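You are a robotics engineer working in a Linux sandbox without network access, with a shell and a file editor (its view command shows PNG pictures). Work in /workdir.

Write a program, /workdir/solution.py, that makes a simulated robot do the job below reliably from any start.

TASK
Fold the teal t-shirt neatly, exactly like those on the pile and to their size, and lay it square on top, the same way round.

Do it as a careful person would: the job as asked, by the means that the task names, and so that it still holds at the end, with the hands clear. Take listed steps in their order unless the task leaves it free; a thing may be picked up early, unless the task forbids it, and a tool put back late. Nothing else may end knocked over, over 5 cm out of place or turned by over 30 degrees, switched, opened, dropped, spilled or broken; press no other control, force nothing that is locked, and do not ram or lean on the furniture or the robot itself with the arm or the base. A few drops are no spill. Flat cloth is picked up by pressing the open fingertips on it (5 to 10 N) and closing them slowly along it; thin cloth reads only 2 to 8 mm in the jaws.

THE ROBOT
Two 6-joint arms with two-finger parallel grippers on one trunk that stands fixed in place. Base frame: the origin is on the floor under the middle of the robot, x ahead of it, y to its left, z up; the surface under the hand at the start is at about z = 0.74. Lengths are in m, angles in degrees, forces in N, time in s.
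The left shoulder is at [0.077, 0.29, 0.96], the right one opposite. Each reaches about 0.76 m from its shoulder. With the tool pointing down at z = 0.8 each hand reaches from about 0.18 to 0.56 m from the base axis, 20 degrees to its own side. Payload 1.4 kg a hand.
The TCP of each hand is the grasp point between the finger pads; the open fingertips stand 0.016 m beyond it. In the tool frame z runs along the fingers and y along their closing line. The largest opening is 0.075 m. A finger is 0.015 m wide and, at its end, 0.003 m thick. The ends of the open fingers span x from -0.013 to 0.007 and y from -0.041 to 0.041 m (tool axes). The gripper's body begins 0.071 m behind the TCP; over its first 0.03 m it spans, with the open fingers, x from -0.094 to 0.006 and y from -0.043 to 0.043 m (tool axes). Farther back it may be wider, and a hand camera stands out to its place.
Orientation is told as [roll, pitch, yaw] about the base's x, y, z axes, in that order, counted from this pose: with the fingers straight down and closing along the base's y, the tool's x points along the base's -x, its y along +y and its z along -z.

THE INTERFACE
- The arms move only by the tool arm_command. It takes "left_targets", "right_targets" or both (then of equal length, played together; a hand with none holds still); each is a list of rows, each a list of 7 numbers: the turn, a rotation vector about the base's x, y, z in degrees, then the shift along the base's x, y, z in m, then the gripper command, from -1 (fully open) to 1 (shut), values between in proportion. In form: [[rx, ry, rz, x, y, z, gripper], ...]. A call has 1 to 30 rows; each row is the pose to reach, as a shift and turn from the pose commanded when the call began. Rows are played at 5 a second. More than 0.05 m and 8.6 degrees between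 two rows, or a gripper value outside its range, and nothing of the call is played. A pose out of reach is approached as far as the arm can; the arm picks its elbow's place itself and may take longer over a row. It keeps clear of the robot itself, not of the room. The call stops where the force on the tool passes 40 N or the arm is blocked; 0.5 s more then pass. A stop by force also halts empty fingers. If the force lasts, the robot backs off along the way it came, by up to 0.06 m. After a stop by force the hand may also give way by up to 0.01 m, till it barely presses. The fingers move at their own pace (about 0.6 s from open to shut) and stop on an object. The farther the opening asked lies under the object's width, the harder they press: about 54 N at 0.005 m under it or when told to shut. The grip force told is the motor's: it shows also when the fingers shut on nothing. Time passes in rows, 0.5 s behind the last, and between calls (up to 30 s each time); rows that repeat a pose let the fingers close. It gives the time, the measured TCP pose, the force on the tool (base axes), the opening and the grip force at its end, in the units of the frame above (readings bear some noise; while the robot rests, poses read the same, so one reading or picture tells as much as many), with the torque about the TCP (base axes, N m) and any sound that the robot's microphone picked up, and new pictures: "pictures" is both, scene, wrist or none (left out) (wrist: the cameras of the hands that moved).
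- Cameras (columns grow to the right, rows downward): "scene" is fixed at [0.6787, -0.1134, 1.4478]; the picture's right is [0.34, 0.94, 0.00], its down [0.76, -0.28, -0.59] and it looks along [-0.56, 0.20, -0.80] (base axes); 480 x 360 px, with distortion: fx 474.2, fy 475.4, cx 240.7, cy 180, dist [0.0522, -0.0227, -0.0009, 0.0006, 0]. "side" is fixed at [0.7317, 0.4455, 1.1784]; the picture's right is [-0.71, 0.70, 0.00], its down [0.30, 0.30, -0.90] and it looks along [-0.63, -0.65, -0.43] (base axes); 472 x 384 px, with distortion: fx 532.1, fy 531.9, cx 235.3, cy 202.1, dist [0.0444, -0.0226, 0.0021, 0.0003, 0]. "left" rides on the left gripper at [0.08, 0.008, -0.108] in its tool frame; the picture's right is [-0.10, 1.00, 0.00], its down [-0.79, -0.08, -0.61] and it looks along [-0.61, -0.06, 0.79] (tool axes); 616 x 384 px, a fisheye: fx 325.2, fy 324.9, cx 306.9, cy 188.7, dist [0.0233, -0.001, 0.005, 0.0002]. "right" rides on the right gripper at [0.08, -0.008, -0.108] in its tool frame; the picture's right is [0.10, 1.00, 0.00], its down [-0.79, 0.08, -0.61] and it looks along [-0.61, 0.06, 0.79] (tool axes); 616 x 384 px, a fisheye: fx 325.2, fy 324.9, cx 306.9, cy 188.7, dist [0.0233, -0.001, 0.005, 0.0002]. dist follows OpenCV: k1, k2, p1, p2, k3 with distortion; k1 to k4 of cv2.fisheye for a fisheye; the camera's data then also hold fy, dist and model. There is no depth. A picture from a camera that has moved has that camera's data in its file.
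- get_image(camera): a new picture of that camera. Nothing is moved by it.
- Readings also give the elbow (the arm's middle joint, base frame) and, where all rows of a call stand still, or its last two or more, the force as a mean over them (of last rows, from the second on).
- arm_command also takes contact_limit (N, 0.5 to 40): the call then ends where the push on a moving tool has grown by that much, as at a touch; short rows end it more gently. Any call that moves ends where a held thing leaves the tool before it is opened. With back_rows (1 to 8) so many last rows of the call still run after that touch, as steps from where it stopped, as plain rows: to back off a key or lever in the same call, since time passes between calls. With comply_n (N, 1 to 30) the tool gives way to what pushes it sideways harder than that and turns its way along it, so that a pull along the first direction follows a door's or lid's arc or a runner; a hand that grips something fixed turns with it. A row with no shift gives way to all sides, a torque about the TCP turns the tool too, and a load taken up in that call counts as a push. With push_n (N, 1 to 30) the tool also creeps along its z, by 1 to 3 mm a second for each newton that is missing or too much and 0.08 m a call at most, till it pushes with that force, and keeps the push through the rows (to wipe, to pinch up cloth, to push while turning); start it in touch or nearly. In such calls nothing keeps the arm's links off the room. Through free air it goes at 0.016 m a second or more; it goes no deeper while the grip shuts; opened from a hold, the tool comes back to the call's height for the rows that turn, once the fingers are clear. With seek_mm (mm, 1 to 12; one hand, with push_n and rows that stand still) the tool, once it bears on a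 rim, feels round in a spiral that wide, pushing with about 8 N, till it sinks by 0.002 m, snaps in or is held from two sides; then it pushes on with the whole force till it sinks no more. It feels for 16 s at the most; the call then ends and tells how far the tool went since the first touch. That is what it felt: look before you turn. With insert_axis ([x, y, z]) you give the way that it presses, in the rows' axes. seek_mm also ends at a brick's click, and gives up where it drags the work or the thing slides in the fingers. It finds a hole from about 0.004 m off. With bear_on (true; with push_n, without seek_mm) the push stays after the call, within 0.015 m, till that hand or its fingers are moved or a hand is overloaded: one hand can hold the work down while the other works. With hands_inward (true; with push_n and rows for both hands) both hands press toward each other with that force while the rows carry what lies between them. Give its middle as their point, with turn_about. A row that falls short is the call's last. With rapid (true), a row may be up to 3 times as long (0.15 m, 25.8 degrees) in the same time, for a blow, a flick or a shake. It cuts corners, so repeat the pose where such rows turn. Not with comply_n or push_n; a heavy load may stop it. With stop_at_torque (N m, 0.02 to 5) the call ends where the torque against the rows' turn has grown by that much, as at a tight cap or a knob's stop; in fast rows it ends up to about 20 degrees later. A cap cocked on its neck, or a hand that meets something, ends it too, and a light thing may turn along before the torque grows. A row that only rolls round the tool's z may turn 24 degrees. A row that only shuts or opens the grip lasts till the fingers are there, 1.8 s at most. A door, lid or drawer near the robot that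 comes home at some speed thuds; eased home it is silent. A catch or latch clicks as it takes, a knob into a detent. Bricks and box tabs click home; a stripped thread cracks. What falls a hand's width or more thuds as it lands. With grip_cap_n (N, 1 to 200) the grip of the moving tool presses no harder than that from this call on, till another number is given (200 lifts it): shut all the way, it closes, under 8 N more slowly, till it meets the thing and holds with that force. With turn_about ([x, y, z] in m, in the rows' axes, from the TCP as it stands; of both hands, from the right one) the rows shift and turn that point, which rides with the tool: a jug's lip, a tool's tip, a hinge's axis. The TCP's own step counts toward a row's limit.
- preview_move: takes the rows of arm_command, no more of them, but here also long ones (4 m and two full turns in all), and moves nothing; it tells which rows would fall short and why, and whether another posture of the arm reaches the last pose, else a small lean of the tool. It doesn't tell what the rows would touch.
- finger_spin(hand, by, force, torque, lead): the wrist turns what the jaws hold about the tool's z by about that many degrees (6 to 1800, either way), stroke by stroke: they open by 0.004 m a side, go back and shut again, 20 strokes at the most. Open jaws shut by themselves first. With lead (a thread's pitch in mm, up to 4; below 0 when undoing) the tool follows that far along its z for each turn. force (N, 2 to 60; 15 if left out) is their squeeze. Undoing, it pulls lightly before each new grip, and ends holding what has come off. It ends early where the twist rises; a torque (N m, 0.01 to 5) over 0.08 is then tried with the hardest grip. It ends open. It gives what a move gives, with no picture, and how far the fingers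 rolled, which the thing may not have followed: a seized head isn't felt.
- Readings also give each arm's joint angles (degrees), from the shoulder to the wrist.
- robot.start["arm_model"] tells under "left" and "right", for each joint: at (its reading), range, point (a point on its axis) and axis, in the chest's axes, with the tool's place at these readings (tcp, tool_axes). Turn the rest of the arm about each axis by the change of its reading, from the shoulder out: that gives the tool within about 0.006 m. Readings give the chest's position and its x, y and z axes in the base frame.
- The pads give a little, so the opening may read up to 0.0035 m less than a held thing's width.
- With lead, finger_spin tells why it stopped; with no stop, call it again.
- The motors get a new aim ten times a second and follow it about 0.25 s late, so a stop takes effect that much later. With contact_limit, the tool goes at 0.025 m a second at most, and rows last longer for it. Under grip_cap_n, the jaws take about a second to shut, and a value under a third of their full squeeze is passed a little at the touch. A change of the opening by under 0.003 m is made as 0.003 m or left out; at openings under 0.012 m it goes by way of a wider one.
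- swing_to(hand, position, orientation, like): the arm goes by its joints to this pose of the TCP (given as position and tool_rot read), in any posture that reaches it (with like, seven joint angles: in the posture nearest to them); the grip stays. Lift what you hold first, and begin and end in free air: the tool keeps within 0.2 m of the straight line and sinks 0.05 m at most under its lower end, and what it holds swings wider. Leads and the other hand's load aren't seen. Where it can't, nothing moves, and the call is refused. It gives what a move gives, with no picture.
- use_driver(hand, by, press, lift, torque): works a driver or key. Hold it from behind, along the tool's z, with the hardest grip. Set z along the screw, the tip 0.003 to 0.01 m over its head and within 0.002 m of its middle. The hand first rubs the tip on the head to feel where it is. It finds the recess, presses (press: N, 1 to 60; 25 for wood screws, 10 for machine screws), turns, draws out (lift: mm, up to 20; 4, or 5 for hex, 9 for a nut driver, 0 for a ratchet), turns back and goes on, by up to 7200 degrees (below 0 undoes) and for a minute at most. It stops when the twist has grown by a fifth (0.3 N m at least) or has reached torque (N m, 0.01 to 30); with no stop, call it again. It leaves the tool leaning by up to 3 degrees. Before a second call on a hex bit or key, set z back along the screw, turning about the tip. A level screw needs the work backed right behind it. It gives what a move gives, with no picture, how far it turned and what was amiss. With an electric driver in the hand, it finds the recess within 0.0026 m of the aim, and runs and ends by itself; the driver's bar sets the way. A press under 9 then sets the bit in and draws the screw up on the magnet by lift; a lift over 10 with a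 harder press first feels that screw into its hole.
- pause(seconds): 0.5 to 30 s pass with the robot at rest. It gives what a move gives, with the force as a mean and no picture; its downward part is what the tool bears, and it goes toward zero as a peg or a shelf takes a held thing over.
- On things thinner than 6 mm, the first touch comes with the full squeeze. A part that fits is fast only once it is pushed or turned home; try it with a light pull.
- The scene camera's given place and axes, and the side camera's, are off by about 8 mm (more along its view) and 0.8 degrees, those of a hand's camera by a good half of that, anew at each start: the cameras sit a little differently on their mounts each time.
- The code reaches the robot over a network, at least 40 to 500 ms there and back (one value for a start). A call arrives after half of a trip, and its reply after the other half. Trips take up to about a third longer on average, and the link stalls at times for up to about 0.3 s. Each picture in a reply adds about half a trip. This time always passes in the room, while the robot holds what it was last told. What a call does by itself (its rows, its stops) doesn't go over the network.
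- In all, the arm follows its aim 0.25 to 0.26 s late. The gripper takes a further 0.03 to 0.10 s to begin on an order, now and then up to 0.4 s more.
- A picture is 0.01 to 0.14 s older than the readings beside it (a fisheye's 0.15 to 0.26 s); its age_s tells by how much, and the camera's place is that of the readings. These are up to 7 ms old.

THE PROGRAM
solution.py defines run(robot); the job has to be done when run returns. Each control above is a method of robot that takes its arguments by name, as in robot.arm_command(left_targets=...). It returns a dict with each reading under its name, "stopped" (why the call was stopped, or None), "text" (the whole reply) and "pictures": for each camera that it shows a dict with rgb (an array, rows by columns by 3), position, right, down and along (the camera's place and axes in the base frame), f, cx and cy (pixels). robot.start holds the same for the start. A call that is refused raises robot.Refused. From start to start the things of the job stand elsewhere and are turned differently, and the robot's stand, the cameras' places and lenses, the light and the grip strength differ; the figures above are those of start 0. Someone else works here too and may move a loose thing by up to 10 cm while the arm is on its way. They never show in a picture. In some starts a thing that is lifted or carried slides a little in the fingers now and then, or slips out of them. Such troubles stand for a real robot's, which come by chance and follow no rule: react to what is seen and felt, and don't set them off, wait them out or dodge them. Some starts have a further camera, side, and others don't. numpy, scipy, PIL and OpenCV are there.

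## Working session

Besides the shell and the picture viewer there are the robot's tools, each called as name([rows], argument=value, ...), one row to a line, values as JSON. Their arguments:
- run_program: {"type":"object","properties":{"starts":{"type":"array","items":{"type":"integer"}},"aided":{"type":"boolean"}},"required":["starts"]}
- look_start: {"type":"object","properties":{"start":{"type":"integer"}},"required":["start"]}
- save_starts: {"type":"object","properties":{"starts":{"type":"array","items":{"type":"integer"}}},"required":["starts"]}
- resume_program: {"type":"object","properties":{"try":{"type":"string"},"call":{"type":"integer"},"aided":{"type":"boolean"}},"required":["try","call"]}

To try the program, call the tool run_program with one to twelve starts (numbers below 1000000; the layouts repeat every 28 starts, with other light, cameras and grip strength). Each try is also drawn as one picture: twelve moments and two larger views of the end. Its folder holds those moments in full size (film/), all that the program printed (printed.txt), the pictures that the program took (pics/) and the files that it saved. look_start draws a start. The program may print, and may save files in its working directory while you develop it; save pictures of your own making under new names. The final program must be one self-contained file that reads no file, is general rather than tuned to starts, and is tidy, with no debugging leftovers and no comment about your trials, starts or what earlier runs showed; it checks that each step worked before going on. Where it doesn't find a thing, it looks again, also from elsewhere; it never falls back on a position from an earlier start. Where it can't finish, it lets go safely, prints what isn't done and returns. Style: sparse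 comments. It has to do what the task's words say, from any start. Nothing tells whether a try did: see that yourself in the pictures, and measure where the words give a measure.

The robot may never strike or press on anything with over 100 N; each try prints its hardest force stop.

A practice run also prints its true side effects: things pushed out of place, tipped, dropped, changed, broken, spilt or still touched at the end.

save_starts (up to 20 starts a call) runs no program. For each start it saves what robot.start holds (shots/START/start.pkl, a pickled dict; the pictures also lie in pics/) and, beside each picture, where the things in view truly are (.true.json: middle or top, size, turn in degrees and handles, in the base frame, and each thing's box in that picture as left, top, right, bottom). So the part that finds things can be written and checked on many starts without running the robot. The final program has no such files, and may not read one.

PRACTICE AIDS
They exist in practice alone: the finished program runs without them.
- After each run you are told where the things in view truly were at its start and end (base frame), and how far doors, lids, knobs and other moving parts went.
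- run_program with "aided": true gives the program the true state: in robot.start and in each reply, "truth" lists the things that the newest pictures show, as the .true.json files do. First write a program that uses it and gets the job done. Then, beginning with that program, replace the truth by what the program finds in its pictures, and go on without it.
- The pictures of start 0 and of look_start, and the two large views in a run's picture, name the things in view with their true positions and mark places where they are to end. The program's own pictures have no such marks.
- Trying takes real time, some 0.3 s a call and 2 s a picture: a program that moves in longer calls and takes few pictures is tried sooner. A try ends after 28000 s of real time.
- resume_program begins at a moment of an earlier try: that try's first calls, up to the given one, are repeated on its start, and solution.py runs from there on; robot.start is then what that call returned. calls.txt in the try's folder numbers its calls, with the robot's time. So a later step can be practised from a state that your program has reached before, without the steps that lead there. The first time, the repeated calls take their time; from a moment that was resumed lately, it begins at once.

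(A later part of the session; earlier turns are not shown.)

```bash
cd /workdir/dev && wc -l core.py motion.py pile.py survey.py job.py devlog.py hooks.py var.py && cat core.py
```

```text
  388 core.py
  167 motion.py
   95 pile.py
   97 survey.py
  260 job.py
   46 devlog.py
   39 hooks.py
    1 var.py
 1093 total
"""Fold the teal t-shirt like those on the pile and lay it on top of them."""
import functools

import cv2
import numpy as np
from scipy.optimize import least_squares
from scipy.spatial.transform import Rotation

HANDS = ("left", "right")
SIDE = {"left": 1, "right": -1}
UP = np.array([0.0, 0.0, 1.0])
TOOL_DOWN = np.diag([-1.0, 1.0, -1.0])
TABLE = 0.74
CLOTH = TABLE + 0.002
TIP = 0.016
FULL_OPENING = 0.075
JOINTS = [0, 1, 3, 4, 5, 6]
JOINT_STIFFNESS = np.array([80.0, 80.0, 80.0, 10.0, 10.0, 10.0])

# The shirt's left half: u runs from the hem to the collar, v to the left.
HALF_PATTERN = np.array([[0, .1665], [.260, .165], [.245, .2045], [.332, .2585], [.342, .253],
                         [.397, .153], [.429, .074], [.443, .052], [.431, .033], [.427, 0]])
PATTERN = np.vstack([HALF_PATTERN, HALF_PATTERN[-2::-1] * [1, -1]])
SHOULDER, NECK = 0.421, 0.427
FOLDED = np.array([0.21, 0.18])


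class Unfinished(Exception):
    pass


# ---------------------------------------------------------------- geometry

def turn(vector):
    return Rotation.from_rotvec(vector).as_matrix()


def turn_vector(matrix):
    return Rotation.from_matrix(matrix).as_rotvec()


def orientation(roll, pitch, yaw):
    return Rotation.from_euler("xyz", [roll, pitch, yaw], degrees=True).as_matrix() @ TOOL_DOWN


def wrap(angle):
    return (angle + np.pi) % (2 * np.pi) - np.pi


def nearest_edge(points, polygon):
    """Signed distance to a clockwise polygon (outside positive) and the outward normal there."""
    step = np.roll(polygon, -1, 0) - polygon
    rel = points[:, None] - polygon
    along = np.clip((rel * step).sum(2) / (step * step).sum(1), 0, 1)
    off = rel - along[..., None] * step
    beside = (rel[..., 1] < 0) != (rel[..., 1] < step[:, 1])
    ahead = (rel[..., 1] * step[:, 0] - rel[..., 0] * step[:, 1]) * step[:, 1] > 0
    inside = (beside & ahead).sum(1) % 2 == 1
    k = np.linalg.norm(off, axis=2).argmin(1)
    off, step = off[np.arange(len(points)), k], step[k]
    normal = np.c_[-step[:, 1], step[:, 0]] / np.linalg.norm(step, axis=1)[:, None]
    return np.linalg.norm(off, axis=1) * np.where(inside, -1, 1), normal


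def box(length, width):
    return np.array([[0, width / 2], [length, width / 2], [length, -width / 2], [0, -width / 2]])


class Frame:
    """A place and heading on the table."""

    def __init__(self, x, y, angle):
        self.origin, self.angle = np.array([x, y, 0.0]), angle
        self.axes = turn(angle * UP)

    def at(self, u, v, z=TABLE):
        return self.origin + self.axes @ [u, v, z]

    def world(self, local):
        return np.asarray(local) @ self.axes[:2, :2].T + self.origin[:2]

    def local(self, points):
        return (np.asarray(points)[..., :2] - self.origin[:2]) @ self.axes[:2, :2]

    def grid(self, u, v, z):
        u, v = np.meshgrid(u, v, indexing="ij")
        return np.dstack([self.world(np.dstack([u, v])), np.full_like(u, z)])

    def moved(self, u, v, angle=0.0):
        return Frame(*self.at(u, v)[:2], self.angle + angle)

    def tool(self, yaw=0.0, lean=0.0, roll=0.0):
        """Tool orientation in degrees: lean is about the closing line, roll about the finger's width."""
        return self.axes @ orientation(roll, -lean, yaw)

    def gap(self, other, points):
        return np.linalg.norm(self.world(points) - other.world(points), axis=1).max()


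# ---------------------------------------------------------------- arms

class Arm:
    """Kinematics of one arm, as its motors read and as it truly stands."""

    # Joint offsets, shift of the base, turn and shift of the camera on its mount.
    SPREAD = np.array([.012, .02, .02, .05, .04, .05] + [.015] * 3 + [.008] * 3 + [.004] * 3)

    def __init__(self, start, hand):
        model, chest = start["arm_model"][hand], np.array(start["chest position"])
        self.hand = hand
        self.home = np.radians(model["at"])[JOINTS]
        self.range = np.radians(model["range"])[JOINTS] + [0.035, -0.035]
        self.range[2, 0] = np.radians(20)  # the elbow stays bent
        self.points = np.array(model["point"])[JOINTS] + chest
        self.axes = np.array(model["axis"], float)[JOINTS]
        self.axes /= np.linalg.norm(self.axes, axis=1)[:, None]
        self.tcp = np.array(model["tcp"]) + chest
        self.tool = Rotation.from_matrix(np.array(model["tool_axes"]).T).as_matrix()
        self.errors = np.zeros(15)
        picture = start["pictures"][hand]
        position, axes = self.forward(self.joints(start))[:2]
        self.mount = axes.T @ (picture["position"] - position), axes.T @ picture_axes(picture)

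    def joints(self, reply):
        return np.radians(reply[self.hand + "_joint angles"])[JOINTS]

    def forward(self, q):
        """TCP, tool axes and Jacobian for joint angles."""
        axes, shift, points, directions = np.eye(3), np.zeros(3), [], []
        for point, axis, step in zip(self.points, self.axes, turn(self.axes * (q - self.home)[:, None])):
            points.append(axes @ point + shift)
            directions.append(axes @ axis)
            shift, axes = shift + axes @ (point - step @ point), axes @ step
        tcp = axes @ self.tcp + shift
        return tcp, axes @ self.tool, np.vstack([np.cross(directions, tcp - points).T, np.transpose(directions)])

    def true_pose(self, q, errors=None):
        errors = self.errors if errors is None else errors
        position, axes, _ = self.forward(q + errors[:6])
        return position + errors[6:9], axes

    def true_mount(self, errors):
        return self.mount[0] + errors[12:15], turn(errors[9:12]) @ self.mount[1]

    def camera(self, q, errors=None):
        errors = self.errors if errors is None else errors
        position, axes = self.true_pose(q, errors)
        shift, tilt = self.true_mount(errors)
        return position + axes @ shift, axes @ tilt

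    def solve(self, position, axes, q=None):
        """Joint readings at which the tool truly has this pose, and the miss in place and turn; the turn yields first."""
        if q is None:
            out = position - self.points[0]
            q = np.array([np.arctan2(out[1], out[0]) * self.axes[0, 2], 0.4, 1.7, 0.7, np.pi / 2, 0])
        for i in range(30):
            here, facing, jacobian = self.forward(q + self.errors[:6])
            miss = np.r_[position - here - self.errors[6:9], turn_vector(axes @ facing.T)]
            weight = np.repeat([1, 0.2 if i < 14 else 0.04], 3)
            if np.linalg.norm(weight * miss) < 1e-4:
                break
            jacobian = jacobian * weight[:, None]
            pull = jacobian.T @ (weight * miss)
            jacobian[:, np.where(pull > 0, q >= self.range[:, 1], q <= self.range[:, 0])] = 0
            step = np.linalg.solve(jacobian.T @ jacobian + 5e-5 * np.eye(6), jacobian.T @ (weight * miss))
            q = np.clip(q + step * 0.4 / max(0.4, np.abs(step).max()), *self.range.T)
        return q, np.linalg.norm(miss[:3]), np.linalg.norm(miss[3:])

    def reaches(self, position, axes):
        return max(self.solve(position, axes)[1:]) < 0.005


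# ---------------------------------------------------------------- pictures

def picture_axes(picture):
    return Rotation.from_matrix(np.array([picture[k] for k in ("right", "down", "along")]).T).as_matrix()


class View:
    """A hand camera's picture with the camera's true pose."""

    def __init__(self, reply, arm):
        picture = reply["pictures"][arm.hand]
        self.arm, self.q, self.rgb = arm, arm.joints(reply), picture["rgb"]
        self.focal = np.array([picture["f"], picture["fy"]])
        self.centre = np.array([picture["cx"], picture["cy"]])
        self.lens = np.r_[np.asarray(picture["dist"])[::-1], 1]
        r, g, b = np.moveaxis(cv2.GaussianBlur(self.rgb.astype(np.float32), (0, 0), 0.8), 2, 0)
        self.teal = (g - r > 0.16 * (g + r) + 3) & (g > 0.85 * b)
        self.grey, self.warmth = (r + g + b) / 3, (r - b) / (r + b + 1)
        self.wood = (self.warmth > 0.07) & (r > g) & (r > 45)
        self.rim = self.rays(self.rim_pixels())

    @property
    def position(self):
        return self.arm.camera(self.q)[0]

    @property
    def axes(self):
        return self.arm.camera(self.q)[1]

    def rays(self, pixels):
        m = (pixels - self.centre) / self.focal
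        radius = np.linalg.norm(m, axis=1) + 1e-12
        angle = radius
        for _ in range(6):
            angle = radius / np.polyval(self.lens, angle ** 2)
        return np.c_[m * (np.sin(angle) / radius)[:, None], np.cos(angle)]

    def pixels(self, local):
        radius = np.linalg.norm(local[..., :2], axis=-1) + 1e-12
        angle = np.arctan2(radius, local[..., 2])
        return local[..., :2] * (angle * np.polyval(self.lens, angle ** 2) / radius)[..., None] * self.focal + self.centre

    def sample(self, image, points):
        """An image's values at a grid of points in the room; 0 out of sight."""
        pixels = self.pixels((points - self.position) @ self.axes).astype(np.float32)
        return cv2.remap(image.astype(np.float32), pixels[..., 0], pixels[..., 1], cv2.INTER_LINEAR)

    def rim_at(self, z):
        """Where the rays along the cloth's rim meet a level, and the way there from the camera."""
        rays = self.rim @ self.axes.T
        rays = rays[rays[:, 2] < -0.2]
        way = rays * (z - self.position[2]) / rays[:, 2:]
        return self.position + way, way

    def rim_pixels(self):
        """Sub-pixel points where teal cloth borders on the wooden table."""
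        mask = cv2.morphologyEx(self.teal.astype(np.uint8), cv2.MORPH_OPEN, np.ones((3, 3), np.uint8))
        contours = [c[:, 0] for c in cv2.findContours(mask, cv2.RETR_EXTERNAL, cv2.CHAIN_APPROX_NONE)[0] if len(c) > 60]
        if not contours:
            return np.zeros((0, 2))
        points = np.vstack(contours)[::3]
        soft = cv2.GaussianBlur(mask.astype(np.float32), (0, 0), 2.0)
        outward = -np.stack([cv2.Sobel(soft, cv2.CV_32F, *d)[points[:, 1], points[:, 0]] for d in ((1, 0), (0, 1))], 1)
        outward /= np.linalg.norm(outward, axis=1)[:, None] + 1e-9
        steps = np.arange(-3, 6.01, 0.5)
        lines = (points[:, None] + steps[:, None] * outward[:, None]).astype(np.float32)

        def across(image):
            return cv2.remap(image.astype(np.float32), lines[..., 0], lines[..., 1], cv2.INTER_LINEAR)

        good = (across(self.wood)[:, -4:].min(1) > 0.5) & (across(self.teal)[:, 0] > 0.5)
        red = across(cv2.GaussianBlur(self.rgb[..., 0].astype(np.float32), (0, 0), 0.6))
        low, high = red[:, :3].mean(1, keepdims=True), red[:, -4:].mean(1, keepdims=True)
        edge = steps[-1] + 0.25 - 0.5 * np.clip((red - low) / np.maximum(high - low, 10), 0, 1).sum(1)
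        return (points + edge[:, None] * outward)[good]

    def fingertips(self):
        """Pairs of an open fingertip's place in the tool frame and the ray on which it is seen."""
        light = cv2.GaussianBlur(self.rgb.max(2).astype(np.float32), (0, 0), 0.7)
        found = []
        for y in (-0.040, 0.040):
            tip = np.array([0.0045, y, TIP])
            column, row = self.pixels((tip - self.arm.mount[0]) @ self.arm.mount[1]).astype(int) - 40
            window = light[row:row + 90, column:column + 80]
            dark, behind = np.percentile(window, 5), np.percentile(window[:10], 30)
            labels = cv2.connectedComponents((window < (dark + behind) / 2).astype(np.uint8))[1]
            rows, columns = np.nonzero(labels == np.bincount(labels[-1][labels[-1] > 0], minlength=2).argmax())
            if behind > 2 * dark and len(rows) and rows.min() > 3:
                pixel = [columns[rows <= rows.min() + 2].mean() + column, rows.min() + row - 0.5]
                found.append((tip, self.rays(np.array([pixel]))[0]))
        return found


def table_grid(step, z):
    return Frame(0, 0, 0).grid(np.arange(0, 1, step), np.arange(-0.85, 0.85, step), z)


def covered(grid, polygon, margin=0.0):
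    return nearest_edge(grid[..., :2].reshape(-1, 2), polygon)[0].reshape(grid.shape[:-1]) < margin


class Cover:
    """A map of one level: 1 where the views show teal cloth, -1 where the table, 0 where neither."""

    STEP = 0.006

    def __init__(self, views, z, leave_out=None):
        self.grid = table_grid(self.STEP, z)
        teal, wood = (sum(v.sample(getattr(v, kind), self.grid) for v in views) for kind in ("teal", "wood"))
        self.cloth = (teal - wood) / np.maximum(teal + wood, 1)
        if leave_out is not None:
            self.cloth[covered(self.grid, leave_out, 0.02) & (self.cloth > 0)] = 0

    def find(self, polygon, degrees):
        """The frame in which a polygon best covers cloth with bare table round it, and a score up to 1."""
        size, middle = 57, (polygon.min(0) + polygon.max(0)) / 2
        cloth, best = np.pad(self.cloth, size).astype(np.float32), (None, -np.inf)
        for angle in np.radians(degrees):
            corners = Frame(0, 0, angle).world(polygon - middle) / self.STEP + size
            inside = cv2.fillPoly(np.zeros((2 * size + 1,) * 2, np.uint8), [np.int32(corners[:, ::-1].round())], 1)
            kernel = 2.0 * inside - cv2.dilate(inside, cv2.getStructuringElement(cv2.MORPH_ELLIPSE, (11, 11)))
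            scores = cv2.matchTemplate(cloth, kernel.astype(np.float32), cv2.TM_CCORR) / np.abs(kernel).sum()
            i, j = np.unravel_index(scores.argmax(), scores.shape)
            if scores[i, j] > best[1]:
                best = Frame(*self.grid[i, j, :2], angle).moved(*-middle), scores[i, j]
        return best

    def misfit(self, polygon):
        """The area of bare table inside a polygon and of cloth round it."""
        off = nearest_edge(self.grid[..., :2].reshape(-1, 2), polygon)[0].reshape(self.cloth.shape)
        wrong = (off < -0.01) & (self.cloth < -0.5) | (off > 0.01) & (off < 0.2) & (self.cloth > 0.5)
        return wrong.sum() * self.STEP ** 2


def rims(views, z, leave_out=None):
    points, way = (np.concatenate(part) for part in zip(*(v.rim_at(z) for v in views)))
    keep = slice(None) if leave_out is None else ~covered(points, leave_out, 0.015)
    return points[keep], way[keep]


def fit_shape(rim, outline, frame, sizes=(), slack=(), top_only=False):
    """Fits a frame and the sizes of outline(*sizes) to rim points; None if there are too few."""
    points, way = rim
    off, outward = nearest_edge(frame.local(points), outline(*sizes))
    near = np.abs(off) < 0.05
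    if top_only:
        near &= (outward * (way @ frame.axes)[:, :2]).sum(1) > 0.03
    points, noise = points[near], 0.001 + 0.004 * np.linalg.norm(way[near], axis=1)
    if len(points) < 40:
        return None

    def misses(x):
        off = nearest_edge(Frame(*x[:3]).local(points), outline(*x[3:]))[0]
        return np.r_[off / noise, (x[3:] - sizes) / slack]

    x, play = np.r_[frame.origin[:2], frame.angle, sizes], np.r_[1, 1, 1, 7 * np.array(slack)]
    bounds = x - play, x + play
    for scale in (5, 1.5):
        x = least_squares(misses, x, bounds=bounds, loss="cauchy", f_scale=scale, x_scale=0.01, max_nfev=25).x
    return Frame(*x[:3]), x[3:]


# ---------------------------------------------------------------- calibration on the flat shirt

def camera_over_shirt(view, shirt):
    """The camera's pose in the shirt's frame from the outline alone, with its weight; None if too little fits."""
    position, axes = shirt.axes.T @ (view.position - shirt.origin), shirt.axes.T @ view.axes
    prior, drift = np.diag([1 / .06 ** 2] * 3 + [1 / .04 ** 2] * 3), np.zeros(6)
    for scale in np.r_[np.geomspace(0.04, 0.003, 14), [0.003] * 4]:
        rays = view.rim @ axes.T
        rays = rays[rays[:, 2] < -0.15]
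        if len(rays) < 50:
            return None
        reach = (CLOTH - position[2]) / rays[:, 2]
        off, normal = nearest_edge((position + rays * reach[:, None])[:, :2], PATTERN)
        slope = np.c_[normal, -(normal * rays[:, :2]).sum(1) / rays[:, 2]]
        gain = 1 / (reach * np.linalg.norm(slope, axis=1))
        jacobian = np.c_[np.cross(rays, slope) * reach[:, None], slope] * gain[:, None]
        off = off * gain
        weight = 1 / (1 + (off / scale) ** 2) ** 2 / scale ** 2
        information = jacobian.T @ (jacobian * weight[:, None])
        step = -np.linalg.solve(information + prior, jacobian.T @ (off * weight) + prior @ drift)
        position, axes, drift = position + step[3:], turn(step[:3]) @ axes, drift + step
    if (np.abs(off) < 0.004).sum() < max(50, 0.35 * len(off)):
        return None
    spread = np.linalg.inv(information + 0.01 * prior) + np.diag([.003 ** 2] * 3 + [.001 ** 2] * 3)
    return position, axes, np.linalg.cholesky(np.linalg.inv(spread)).T


def calibrate(arms, views, shirt):
    """Fits both arms' errors and the shirt's frame to the views; None if they disagree."""
    sightings = [(view, pose) for view in views if (pose := camera_over_shirt(view, shirt))]
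    tips = [(view.arm.hand, *pair) for view in views for pair in view.fingertips()]

    def misses(x):
        errors, frame = dict(zip(HANDS, x[:30].reshape(2, 15))), Frame(*x[30:])
        parts = []
        for view, (position, axes, weight) in sightings:
            here, facing = view.arm.camera(view.q, errors[view.arm.hand])
            turned = turn_vector(frame.axes.T @ facing @ axes.T)
            parts.append(weight @ np.r_[turned, frame.axes.T @ (here - frame.origin) - position])
        mounts = {hand: arms[hand].true_mount(errors[hand]) for hand in HANDS}
        for hand, tip, ray in tips:
            parts.append(np.cross(mounts[hand][1] @ ray, tip - mounts[hand][0]) / 0.001)
        return np.concatenate(parts + [errors[hand] / Arm.SPREAD for hand in HANDS])

    x = np.r_[np.zeros(30), shirt.origin[:2], shirt.angle]
    fit = least_squares(misses, x, loss="soft_l1", f_scale=2.0, x_scale=0.01, max_nfev=15)
    errors = np.linalg.norm(fit.fun[:6 * len(sightings)].reshape(-1, 6), axis=1)
    agreeing = [view.arm.hand for (view, _), error in zip(sightings, errors) if error < 6]
    note("calibration", errors.round(1))  # dev
    if min(agreeing.count(hand) for hand in HANDS) < 3 or (errors > 15).sum() > 1:
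        return None
    for hand, errors in zip(HANDS, fit.x[:30].reshape(2, 15)):
        arms[hand].errors = errors
    return Frame(*fit.x[30:])
```

```bash
cd /workdir/dev && cat motion.py job.py
```

```text
# ---------------------------------------------------------------- motion

class Aim:
    """Where the middle between the fingertips is to be, with the opening and the downward press."""

    # Balls round the camera and the gripper's corners: place from the fingertips, radius.
    BULGES = np.array([[.08, 0, -.124, .035]] + [[x, y, -.087, .012] for x in (-.094, .006) for y in (-.043, .043)])

    def __init__(self, tip, axes, opening=FULL_OPENING, press=0.0):
        self.tip, self.axes, self.opening, self.press = np.asarray(tip, float), axes, opening, press

    @property
    def tcp(self):
        return self.tip - TIP * self.axes[:, 2]

    @property
    def underside(self):
        return self.tip[2] + (self.BULGES[:, :3] @ self.axes[2] - self.BULGES[:, 3]).min()

    def but(self, shift=0.0, **changes):
        aim = Aim(**{**vars(self), **changes})
        aim.tip = aim.tip + shift
        return aim

    def tilted(self, axis, degrees):
        return self.but(axes=turn(np.radians(degrees) * axis) @ self.axes)

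    def rows_to(self, other, pace):
        return max(np.linalg.norm(other.tcp - self.tcp) / pace,
                   np.degrees(np.linalg.norm(turn_vector(other.axes @ self.axes.T))) / 7.5 + abs(other.press - self.press) / 3.5)

    def toward(self, other, t):
        axes = turn(t * turn_vector(other.axes @ self.axes.T)) @ self.axes
        return Aim(self.tip + t * (other.tip - self.tip), axes,
                   self.opening + t * (other.opening - self.opening), self.press + t * (other.press - self.press))


class Robot:
    """Moves the hands to true poses and keeps track of what they were last told."""

    LEEWAY = sorted(((lean, spin) for lean in range(0, 67, 3) for spin in range(-45, 46, 15)),
                    key=lambda pair: pair[0] + abs(pair[1]))

    def __init__(self, robot):
        self.robot, self.reply = robot, robot.start
        self.arms = {hand: Arm(robot.start, hand) for hand in HANDS}
        self.told = {hand: arm.joints(robot.start) for hand, arm in self.arms.items()}
        self.aims = {hand: self.pose(hand, self.told[hand]) for hand in HANDS}

    def pose(self, hand, q, opening=FULL_OPENING):
        position, axes = self.arms[hand].true_pose(q)
        return Aim(position + TIP * axes[:, 2], axes, opening)

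    def where(self, hand):
        return self.pose(hand, self.arms[hand].joints(self.reply), self.opening(hand))

    def opening(self, hand):
        return self.reply[hand + "_gripper_width"]

    def holds(self, hand):
        return self.opening(hand) > 0.001

    def refresh(self, hand, q=None):
        """Renews the hand's aim from joint angles that stand for its command."""
        self.told[hand] = self.told[hand] if q is None else q
        self.aims[hand] = self.pose(hand, self.told[hand], self.aims[hand].opening)

    def reaches(self, hand, aim, floor=TABLE):
        return aim.underside > floor and self.arms[hand].reaches(aim.tcp, aim.axes)

    def stretched(self, hand, aim, floor=TABLE):
        """The aim, leaned away from the shoulder and spun no more than it takes to reach it; None if in vain."""
        hinge = np.cross(aim.tip - self.arms[hand].points[0], UP)
        for lean, spin in self.LEEWAY:
            trial = aim.tilted(aim.axes[:, 2], spin).tilted(hinge / np.linalg.norm(hinge), lean)
            if self.reaches(hand, trial, floor):
                return trial
        return None

    def near(self, hand, aim):
        """A pose in free air that the hand reaches, as like the aim as can be."""
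        rest = resting(hand).but(opening=aim.opening)
        return next(filter(None, (self.stretched(hand, aim.toward(rest, t)) for t in (0, 0.15, 0.3, 0.6))), rest)

    def steps(self, legs, pace):
        """Cuts legs, each {hand: aim} with an optional least number of rows, into rows of {hand: (joint angles, aim)}."""
        hands = [hand for hand in HANDS if any(hand in leg for leg in legs)]
        rows = [{hand: (self.told[hand], self.aims[hand]) for hand in hands}]
        for leg in legs:
            ends = {hand: (aim, leg.get(hand, aim)) for hand, (_, aim) in rows[-1].items()}
            count = int(np.ceil(max(leg.get("rows", 1), *(a.rows_to(b, pace) for a, b in ends.values()))))
            for i in range(1, count + 1):
                rows.append({})
                for hand, (start, goal) in ends.items():
                    arm, aim = self.arms[hand], start.toward(goal, i / count)
                    q, miss, _ = arm.solve(aim.tcp, aim.axes, rows[-2][hand][0])
                    rows[-1][hand] = q - aim.press * arm.forward(q)[2][2] / JOINT_STIFFNESS, aim
                    if i == count and miss > 0.02:
                        raise Unfinished(f"the {hand} hand cannot reach {goal.tip.round(2)}")
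        return rows

    def targets(self, rows):
        targets = {}
        for hand in rows[0]:
            origin, axes, _ = self.arms[hand].forward(self.told[hand])
            targets[hand + "_targets"] = lines = []
            for q, aim in (row[hand] for row in rows):
                position, facing, _ = self.arms[hand].forward(q)
                grip = np.clip(1 - 2 * aim.opening / FULL_OPENING, -1, 1)
                lines.append([*np.degrees(turn_vector(facing @ axes.T)).tolist(), *(position - origin).tolist(), float(grip)])
        return targets

    def play(self, rows, **options):
        """Plays the rows after the first, splitting any that are too long; False if the robot stopped or fell short."""
        queue, rows = rows[:0:-1], rows[:1]
        while queue:
            last, row = rows[-1], queue[-1]
            if all(self.pose(h, last[h][0]).rows_to(self.pose(h, row[h][0]), 0.046) < 1.08 for h in row):
                rows.append(queue.pop())
            else:
                queue.append({h: ((last[h][0] + row[h][0]) / 2, last[h][1].toward(row[h][1], 0.5)) for h in row})
        for part in np.array_split(rows[1:], (len(rows) + 28) // 30):
            self.reply = self.robot.arm_command(**self.targets(part), **options)
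            failed = self.reply["stopped"] or "out of reach" in self.reply["text"]
            for hand in part[-1]:
                self.told[hand], self.aims[hand] = part[-1][hand]
                if failed:
                    self.refresh(hand, self.arms[hand].joints(self.reply))
            if failed:
                return False
        return True

    def move(self, *legs, pace=0.04, **options):
        return self.play(self.steps(legs, pace), **options)

    def travel(self, aims):
        """Goes through free air by the joints, never below the straight way."""
        rows = [{hand: (self.told[hand], self.aims[hand]) for hand in aims}]
        goals = {hand: self.arms[hand].solve(aim.tcp, aim.axes)[0] for hand, aim in aims.items()}
        count = int(np.ceil(max(2, *(self.aims[hand].rows_to(aim, 0.04) for hand, aim in aims.items()),
                                *(np.abs(q - self.told[hand]).max() / 0.14 for hand, q in goals.items()))))
        for t in np.arange(1, count + 1) / count:
            rows.append({})
            for hand, aim in aims.items():
                q = self.told[hand] + t * (goals[hand] - self.told[hand])
                pose = self.pose(hand, q, aim.opening)
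                pose.tip[2] = max(pose.tip[2], self.aims[hand].toward(aim, t).tip[2])
                rows[-1][hand] = self.arms[hand].solve(pose.tcp, pose.axes, q)[0], pose
        return self.play(rows)

    def views(self, *hands):
        """Lets the hands come to rest in free air and gives their pictures."""
        self.move({**{hand: self.aims[hand] for hand in hands}, "rows": 2}, pictures="wrist")
        for hand in hands:
            if np.linalg.norm(self.where(hand).tip - self.aims[hand].tip) > 0.012:
                self.refresh(hand, self.arms[hand].joints(self.reply))
        return [View(self.reply, self.arms[hand]) for hand in hands]

    def look(self, aims):
        self.travel({hand: self.near(hand, aim) for hand, aim in aims.items()})
        return self.views(*aims)


def resting(hand):
    return Aim([0.32, SIDE[hand] * 0.3, 0.97], TOOL_DOWN)


# ---------------------------------------------------------------- making room

CUFF = np.array([0.325, 0.218])  # where the inner finger presses to pinch a sleeve
HAND_ROOM = box(0.40, 0.52)
NEAREST_PINCH = 0.27  # nearer than this the hands meet the robot's own stand


def strain(robot, table, pile, places, angle, slack=0.0):
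    """How far the arms must stretch to fold a shirt with its hem at each place; infinite without room for it."""
    def at(points):
        return places[:, None] + Frame(0, 0, angle).world(points)

    border = np.vstack([np.linspace(a, b, 12) for a, b in zip(HAND_ROOM, np.roll(HAND_ROOM, -1, 0))])
    beside = np.abs(pile.frame.local(at(border)) - [pile.size[0] / 2, 0]) - pile.size / 2
    room = ((np.linalg.norm(np.maximum(beside, 0), axis=2).min(1) > 0.03 - slack)
            & (table.depth(at(PATTERN)).min(1) > 0.025 - slack)
            & (at([[0.04, 0.075], [0.04, -0.075]])[..., 0].min(1) > NEAREST_PINCH + 0.012 - slack))
    cost = 0.01 * angle ** 2
    for hand, side in SIDE.items():
        spots = at(np.array([CUFF, [CUFF[0], -0.02], [0.37, 0.075]]) * [1, side])
        cost = cost + (np.maximum(np.linalg.norm(spots - robot.arms[hand].points[0, :2], axis=2) - 0.47, 0) ** 2).sum(1)
    return np.where(room, cost, np.inf)


def best_place(robot, table, pile, shirt):
    """A frame with room to fold in, within easy reach and not far from the shirt."""
    places = Frame(0, 0, 0).grid(np.arange(0.2, 0.42, 0.005), np.arange(-0.25, 0.25, 0.01), 0)[..., :2].reshape(-1, 2)
    best = np.inf, None
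    for angle in np.radians(np.arange(-20, 21, 2)):
        way = places + Frame(0, 0, angle).world([0.22, 0]) - shirt.frame.world([0.22, 0])
        costs = (strain(robot, table, pile, places, angle) + 0.12 * np.linalg.norm(way, axis=1)
                 + 0.04 * abs(wrap(angle - shirt.frame.angle)))
        if costs.min() < best[0]:
            best = costs.min(), Frame(*places[costs.argmin()], angle)
    if best[1] is None:
        raise Unfinished("there is no room to fold the shirt")
    return best


def touching(robot, hand, frame, u, v, yaw=0, least=0):
    """A pose with both fingertips on the cloth that leans no more than it takes to get there; None if out of reach."""
    poses = (Aim(frame.at(u, v, TABLE + 0.001 + 0.005 * np.sin(np.radians(lean))), frame.tool(yaw, lean))
             for lean in range(least, 43, 3))
    return next((aim for aim in poses if robot.reaches(hand, aim)), None)


def each(aims, shift=0.0, rows=1, **changes):
    return {**{hand: aim.but(shift, **changes) for hand, aim in aims.items()}, "rows": rows}


def approach(robot, shirt, pile, aims):
    """Brings the hands over their aims; False if the shirt is no longer under them."""
    over = {hand: robot.near(hand, aim.but(0.07 * UP)) for hand, aim in aims.items()}
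    arrived = robot.travel({hand: over.get(hand, resting(hand)) for hand in HANDS})
    return arrived and shirt.still_there(robot.views(*aims), pile)


def handholds(robot, shirt, goal):
    """Spots for the left and right hand from which the shirt is drawn to the goal with the least cloth pushed ahead."""
    cloth = Frame(0, 0, 0).grid(np.arange(0.01, 0.44, 0.02), np.arange(-0.25, 0.26, 0.02), 0)
    cloth = cloth[covered(cloth, shirt.shape)][:, :2]
    way = shirt.frame.local(goal.world(cloth)) - cloth
    way /= np.linalg.norm(way, axis=1)[:, None] + 1e-9
    friction = np.r_[way.mean(0), (cloth[:, 0] * way[:, 1] - cloth[:, 1] * way[:, 0]).mean()]

    def pushed(pair):
        (a, b), (c, d) = pair
        pulls = (np.linalg.pinv([[1, 0, 1, 0], [0, 1, 0, 1], [-b, a, -d, c]]) @ friction).reshape(2, 2)
        sizes = np.linalg.norm(pulls, axis=1) + 1e-9
        ahead = pair + np.arange(0, 0.5, 0.01)[:, None, None] * pulls / sizes[:, None]
        return sizes @ (covered(ahead, shirt.shape).sum(0) + 5)

    @functools.cache
    def usable(hand, u, v):
        return all(f.at(u, v)[0] > NEAREST_PINCH and touching(robot, hand, f, u, v) for f in (shirt.frame, goal))

    spots = [(u, v) for u in (0.04, 0.08, 0.14, 0.22, 0.29, 0.36) for v in (0.11, 0.0, -0.11)
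             if covered(np.array([[u, v - 0.05], [u, v + 0.05]]), shirt.shape).all()]
    pairs = [np.array([a, b]) for a in spots for b in spots if a[1] - b[1] > 0.2 or a[1] >= b[1] and abs(a[0] - b[0]) > 0.24]
    return next((pair for pair in sorted(pairs, key=pushed) if all(usable(h, *spot) for h, spot in zip(HANDS, pair))), None)


def slide(robot, shirt, pile, goal):
    """Presses the shirt with both open hands and slides it to a frame."""
    start, spots = shirt.frame, handholds(robot, shirt, goal)
    note("slide", spots is not None and spots.ravel(), (start.local(goal.origin) * 1e3).round(), np.degrees(goal.angle - start.angle).round())  # dev
    if spots is None:
        raise Unfinished("the shirt lies out of reach")
    apart = (spots - spots.mean(0)) / np.linalg.norm(spots[0] - spots[1])
    ends = [{hand: touching(robot, hand, frame, *spot) for hand, spot in zip(HANDS, spots)} for frame in (start, goal)]
    taut = {hand: ends[1][hand].but(goal.axes[:, :2] @ (0.008 * out)) for hand, out in zip(HANDS, apart)}
    if approach(robot, shirt, pile, ends[0]):
        robot.move(each(ends[0], 0.007 * UP, 2), each(ends[0], rows=2, press=P.get("sf", 5)), {},
                   each(taut, rows=int(start.gap(goal, spots) / 0.015) + 2, press=P.get("sf", 5)), {})
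        now = {hand: robot.aims[hand].but(press=0) for hand in HANDS}
        robot.move(each(now, 0.005 * UP, 2), each(now, 0.08 * UP))


# ---------------------------------------------------------------- folding

def pinch(robot, shirt, pile, aims, outward, span, force=6):
    """Presses one finger of each hand on its aim and draws the other up to it from outward; False if any holds nothing."""
    wide = {hand: aim.but(outward[hand] * span / 2, opening=span) for hand, aim in aims.items()}
    shut = {hand: aim.but(outward[hand] * 0.002, opening=0) for hand, aim in aims.items()}
    if not approach(robot, shirt, pile, wide):
        return False
    done = robot.move(each(wide, 0.006 * UP, 3), each(wide, rows=2, press=force), {}, each(shut, rows=4, press=force), {"rows": 2})
    if done and all(robot.holds(hand) for hand in aims):
        return True
    robot.move(each(wide, rows=3), each(wide, 0.08 * UP))
    return False


def swing(robot, starts, ends, height, rows, fullness):
    """Carries the pinches over in an arc."""
    legs = []
    for t in np.linspace(0, 1, rows + 1)[1:]:
        k = (t + (1 - np.cos(t * np.pi)) / 2) / 2
        legs.append({})
        for hand, start in starts.items():
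            aim = start.toward(ends[hand], k).but(opening=0)
            rise = (ends[hand].tip[2] - start.tip[2]) * (min(1, 3.5 * t) - k)
            legs[-1][hand] = aim.but(UP * (rise + height * abs(np.sin(t * np.pi)) ** fullness))
    return robot.move(*legs, pace=0.048)


def let_go(robot, onward, sweep, opening, lift=0.08):
    """Opens the pinches and strokes their tufts flat with the trailing finger."""
    aims = {hand: robot.aims[hand].but(opening=opening, press=0) for hand in onward}
    for shift, up, rows in ((opening / 2 - 0.002, 0, 2), (sweep, 0, 3), (sweep - 0.01, lift, 3)):
        yield {**{hand: aim.but(onward[hand] * shift + up * UP) for hand, aim in aims.items()}, "rows": rows}


def fold_side(robot, shirt, pile, hand):
    """Takes a sleeve by its cuff and lays that side of the shirt over the back."""
    side, frame = SIDE[hand], shirt.frame
    outward = side * frame.axes[:, 1]
    start = touching(robot, hand, frame, CUFF[0], side * CUFF[1])
    if start is None:
        raise Unfinished(f"the {hand} hand cannot reach the sleeve")
    crease = pile.size[1] / 2 + P.get("vf", 0.011)
    end = start.but(tip=frame.at(CUFF[0] + P.get("du", 0.005), side * (2 * crease - CUFF[1]), TABLE + 0.014))
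    for sweep in (0.045, 0.03, 0.01):
        farthest = robot.stretched(hand, end.but(-outward * sweep))
        if farthest:
            break
    else:
        raise Unfinished(f"the {hand} hand cannot reach across the shirt")
    note("side", hand, sweep, np.degrees(np.arccos(-farthest.axes[2, 2])).round(), np.degrees(np.arccos(-start.axes[2, 2])).round())  # dev
    if pinch(robot, shirt, pile, {hand: start}, {hand: outward}, 0.044):
        swing(robot, {hand: start}, {hand: end.but(axes=farthest.axes)}, P.get("sH", 0.035), P.get("sn", 10), 0.6)
        robot.move(*let_go(robot, {hand: -outward}, sweep, 0.02))


def fold_hem(robot, shirt, pile):
    """Takes the hem in both hands and lays it on the shoulders."""
    frame, (hem, low, high, _) = shirt.frame, shirt.sizes
    onward, bite = frame.axes[:, 0], P.get("d", 0.04)
    crease = NECK - pile.size[0] - P.get("long", 0.002)
    starts, ends = {}, {}
    for hand, side in SIDE.items():
        starts[hand] = touching(robot, hand, frame, hem + bite, side * (low - P.get("inset", 0.018)), -90 * side, P.get("lean", 33))
        if starts[hand] is None:
            raise Unfinished(f"the {hand} hand cannot reach the hem")
        ends[hand] = starts[hand].but(tip=frame.at(2 * crease - hem - bite - 0.036, side * (high - P.get("inset2", 0.02)), TABLE + P.get("zend", 0.027)))
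        tilts = (ends[hand].tilted(-frame.axes[:, 1], tilt) for tilt in range(P.get("tilt", 0), 50, 3))
        ends[hand] = next((aim for aim in tilts if robot.reaches(hand, aim.but(0.04 * onward))), None)
        if ends[hand] is None:
            raise Unfinished(f"the {hand} hand cannot reach the shoulders")
    if pinch(robot, shirt, pile, starts, dict.fromkeys(HANDS, -onward), bite + P.get("out", 0.014), 5):
        swing(robot, starts, ends, P.get("H", 0.12), 14, 0.7)
        robot.move(*let_go(robot, dict.fromkeys(HANDS, onward), 0.04, P.get("op", 0.03)))


# ---------------------------------------------------------------- onto the pile

def take_packet(robot, shirt, pile, hand):
    """Grips the middle of the packet's lower fold and lifts it till it hangs; gives the hand's lean, None if it is empty."""
    frame, span = shirt.frame.moved(shirt.sizes[0], 0), P.get("w", 0.06)
    onward, across, tilt = frame.axes[:, 0], frame.axes[:, 1], P.get("rho", 20)
    closing = turn(-np.radians(tilt) * across) @ onward
    bite = span * closing @ onward * P.get("deep", 0.85)
    for lean in range(0, 31, 3):
        tool = Aim(frame.at(0, 0, CLOTH + 0.005 * np.sin(np.radians(lean))), frame.tool(-90 * SIDE[hand], lean)).tilted(-across, tilt)
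        if robot.reaches(hand, tool.but(onward * bite)):
            break
    wide, shut = tool.but(closing * span / 2 - 0.003 * onward, opening=span), tool.but(onward * bite, opening=0)
    behind = {hand: wide.but(-0.012 * onward)}
    note("pick lean", lean)  # dev
    if not approach(robot, shirt, pile, behind):
        return None
    done = robot.move(each(behind, 0.008 * UP, 3), each(behind, rows=2, press=3), {hand: wide.but(press=3), "rows": 2}, {},
                      {hand: shut.but(press=3), "rows": 5}, {"rows": 2})
    if not done or not robot.holds(hand):
        robot.move({hand: wide, "rows": 3}, each(behind, 0.1 * UP))
        return None
    return lean


def lay_path(robot, pile, hand, lean):
    """Poses that trail the hanging packet from beyond the pile's collar end to its lower fold."""
    frame, path = pile.frame, []
    for u, z, wanted in P.get("path", [(.29, .24, 10), (.27, .20, 10), (.21, .12, 25), (.14, .06, 30), (.08, .035, 30), (.02, .02, 30)]):
        upright = Aim(frame.at(u, 0, pile.top + z), frame.tool(90 * SIDE[hand], lean), 0)
        choices = sorted(((tilt, yaw) for tilt in range(-10, 81, 5) for yaw in range(-20, 21, 10)),
                         key=lambda c: abs(c[0] - wanted) + 3 * abs(c[1]))
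        aims = (upright.tilted(-frame.axes[:, 1], tilt).tilted(UP, yaw) for tilt, yaw in choices)
        path.append(next((aim for aim in aims if robot.reaches(hand, aim, pile.top)), None))
        if path[-1] is None:
            raise Unfinished("the pile is out of reach")
    note("lay", [int(np.degrees(np.arccos(-a.axes[2, 2]))) for a in path])  # dev
    return path


def carry(robot, shirt, pile):
    hand = side_of(pile.middle)
    lean = take_packet(robot, shirt, pile, hand)
    if lean is None:
        return False
    path = lay_path(robot, pile, hand, lean)
    grip, height = robot.aims[hand].but(press=0), path[0].tip[2] + 0.015
    base = robot.arms[hand].points[0]
    inward = (base - grip.tip) * [1, 1, 0]
    upright = Aim(grip.tip, shirt.frame.tool(-90 * SIDE[hand], lean), 0)
    lifted = [robot.near(hand, upright.but(shift)) for shift in (0.13 * UP, (height - grip.tip[2]) * UP + 0.1 * inward / np.linalg.norm(inward))]
    robot.move({hand: grip.but(0.03 * UP), "rows": 2}, *[{hand: aim} for aim in lifted])
    hanging(robot, hand, pile, "hang")  # dev
    between = (lifted[1].tip + path[0].tip) / 2
    between += (base - between) * [1, 1, 0] * max(0, 1 - 0.42 / np.linalg.norm((base - between)[:2]))
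    turned = robot.near(hand, Aim(between, pile.frame.tool(0, lean), 0))
    robot.move({hand: turned}, {hand: path[0]}, pace=0.035)
    hanging(robot, hand, pile, "ready")  # dev
    robot.move(*[{hand: aim} for aim in path[1:]], pace=P.get("pace", 0.049))
    robot.move(*let_go(robot, {hand: -pile.frame.axes[:, 0]}, 0.04, 0.035, 0.1))
    return True


def fold_and_stack(robot):
    frame, views = survey(robot)
    pile = find_pile(robot, views, frame.world(PATTERN))
    table = Table(views, frame.world(PATTERN))
    slides = 0
    for _ in range(9):
        shirt = locate(robot, pile, frame)
        frame = shirt.frame
        least, goal = best_place(robot, table, pile, shirt)
        cost = strain(robot, table, pile, frame.origin[None, :2], frame.angle, 0.012)[0]
        note("SHIRT", shirt.stage, (frame.origin[:2] * 1e3).round(), np.degrees(frame.angle).round(1), (np.array(shirt.sizes) * 1e3).round(), round(cost, 3), round(least, 3))  # dev
        if shirt.stage == "flat" and cost > least + 0.015 and slides < 3:
            slide(robot, shirt, pile, goal)
            frame, slides = goal, slides + 1
        elif shirt.stage in ("flat", "one side"):
            fold_side(robot, shirt, pile, "left" if shirt.stage == "flat" else "right")
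        elif shirt.stage == "strip":
            fold_hem(robot, shirt, pile)
        elif P.get("stop") or carry(robot, shirt, pile):
            if not P.get("stop"): ending(robot, pile)  # dev
            break
```

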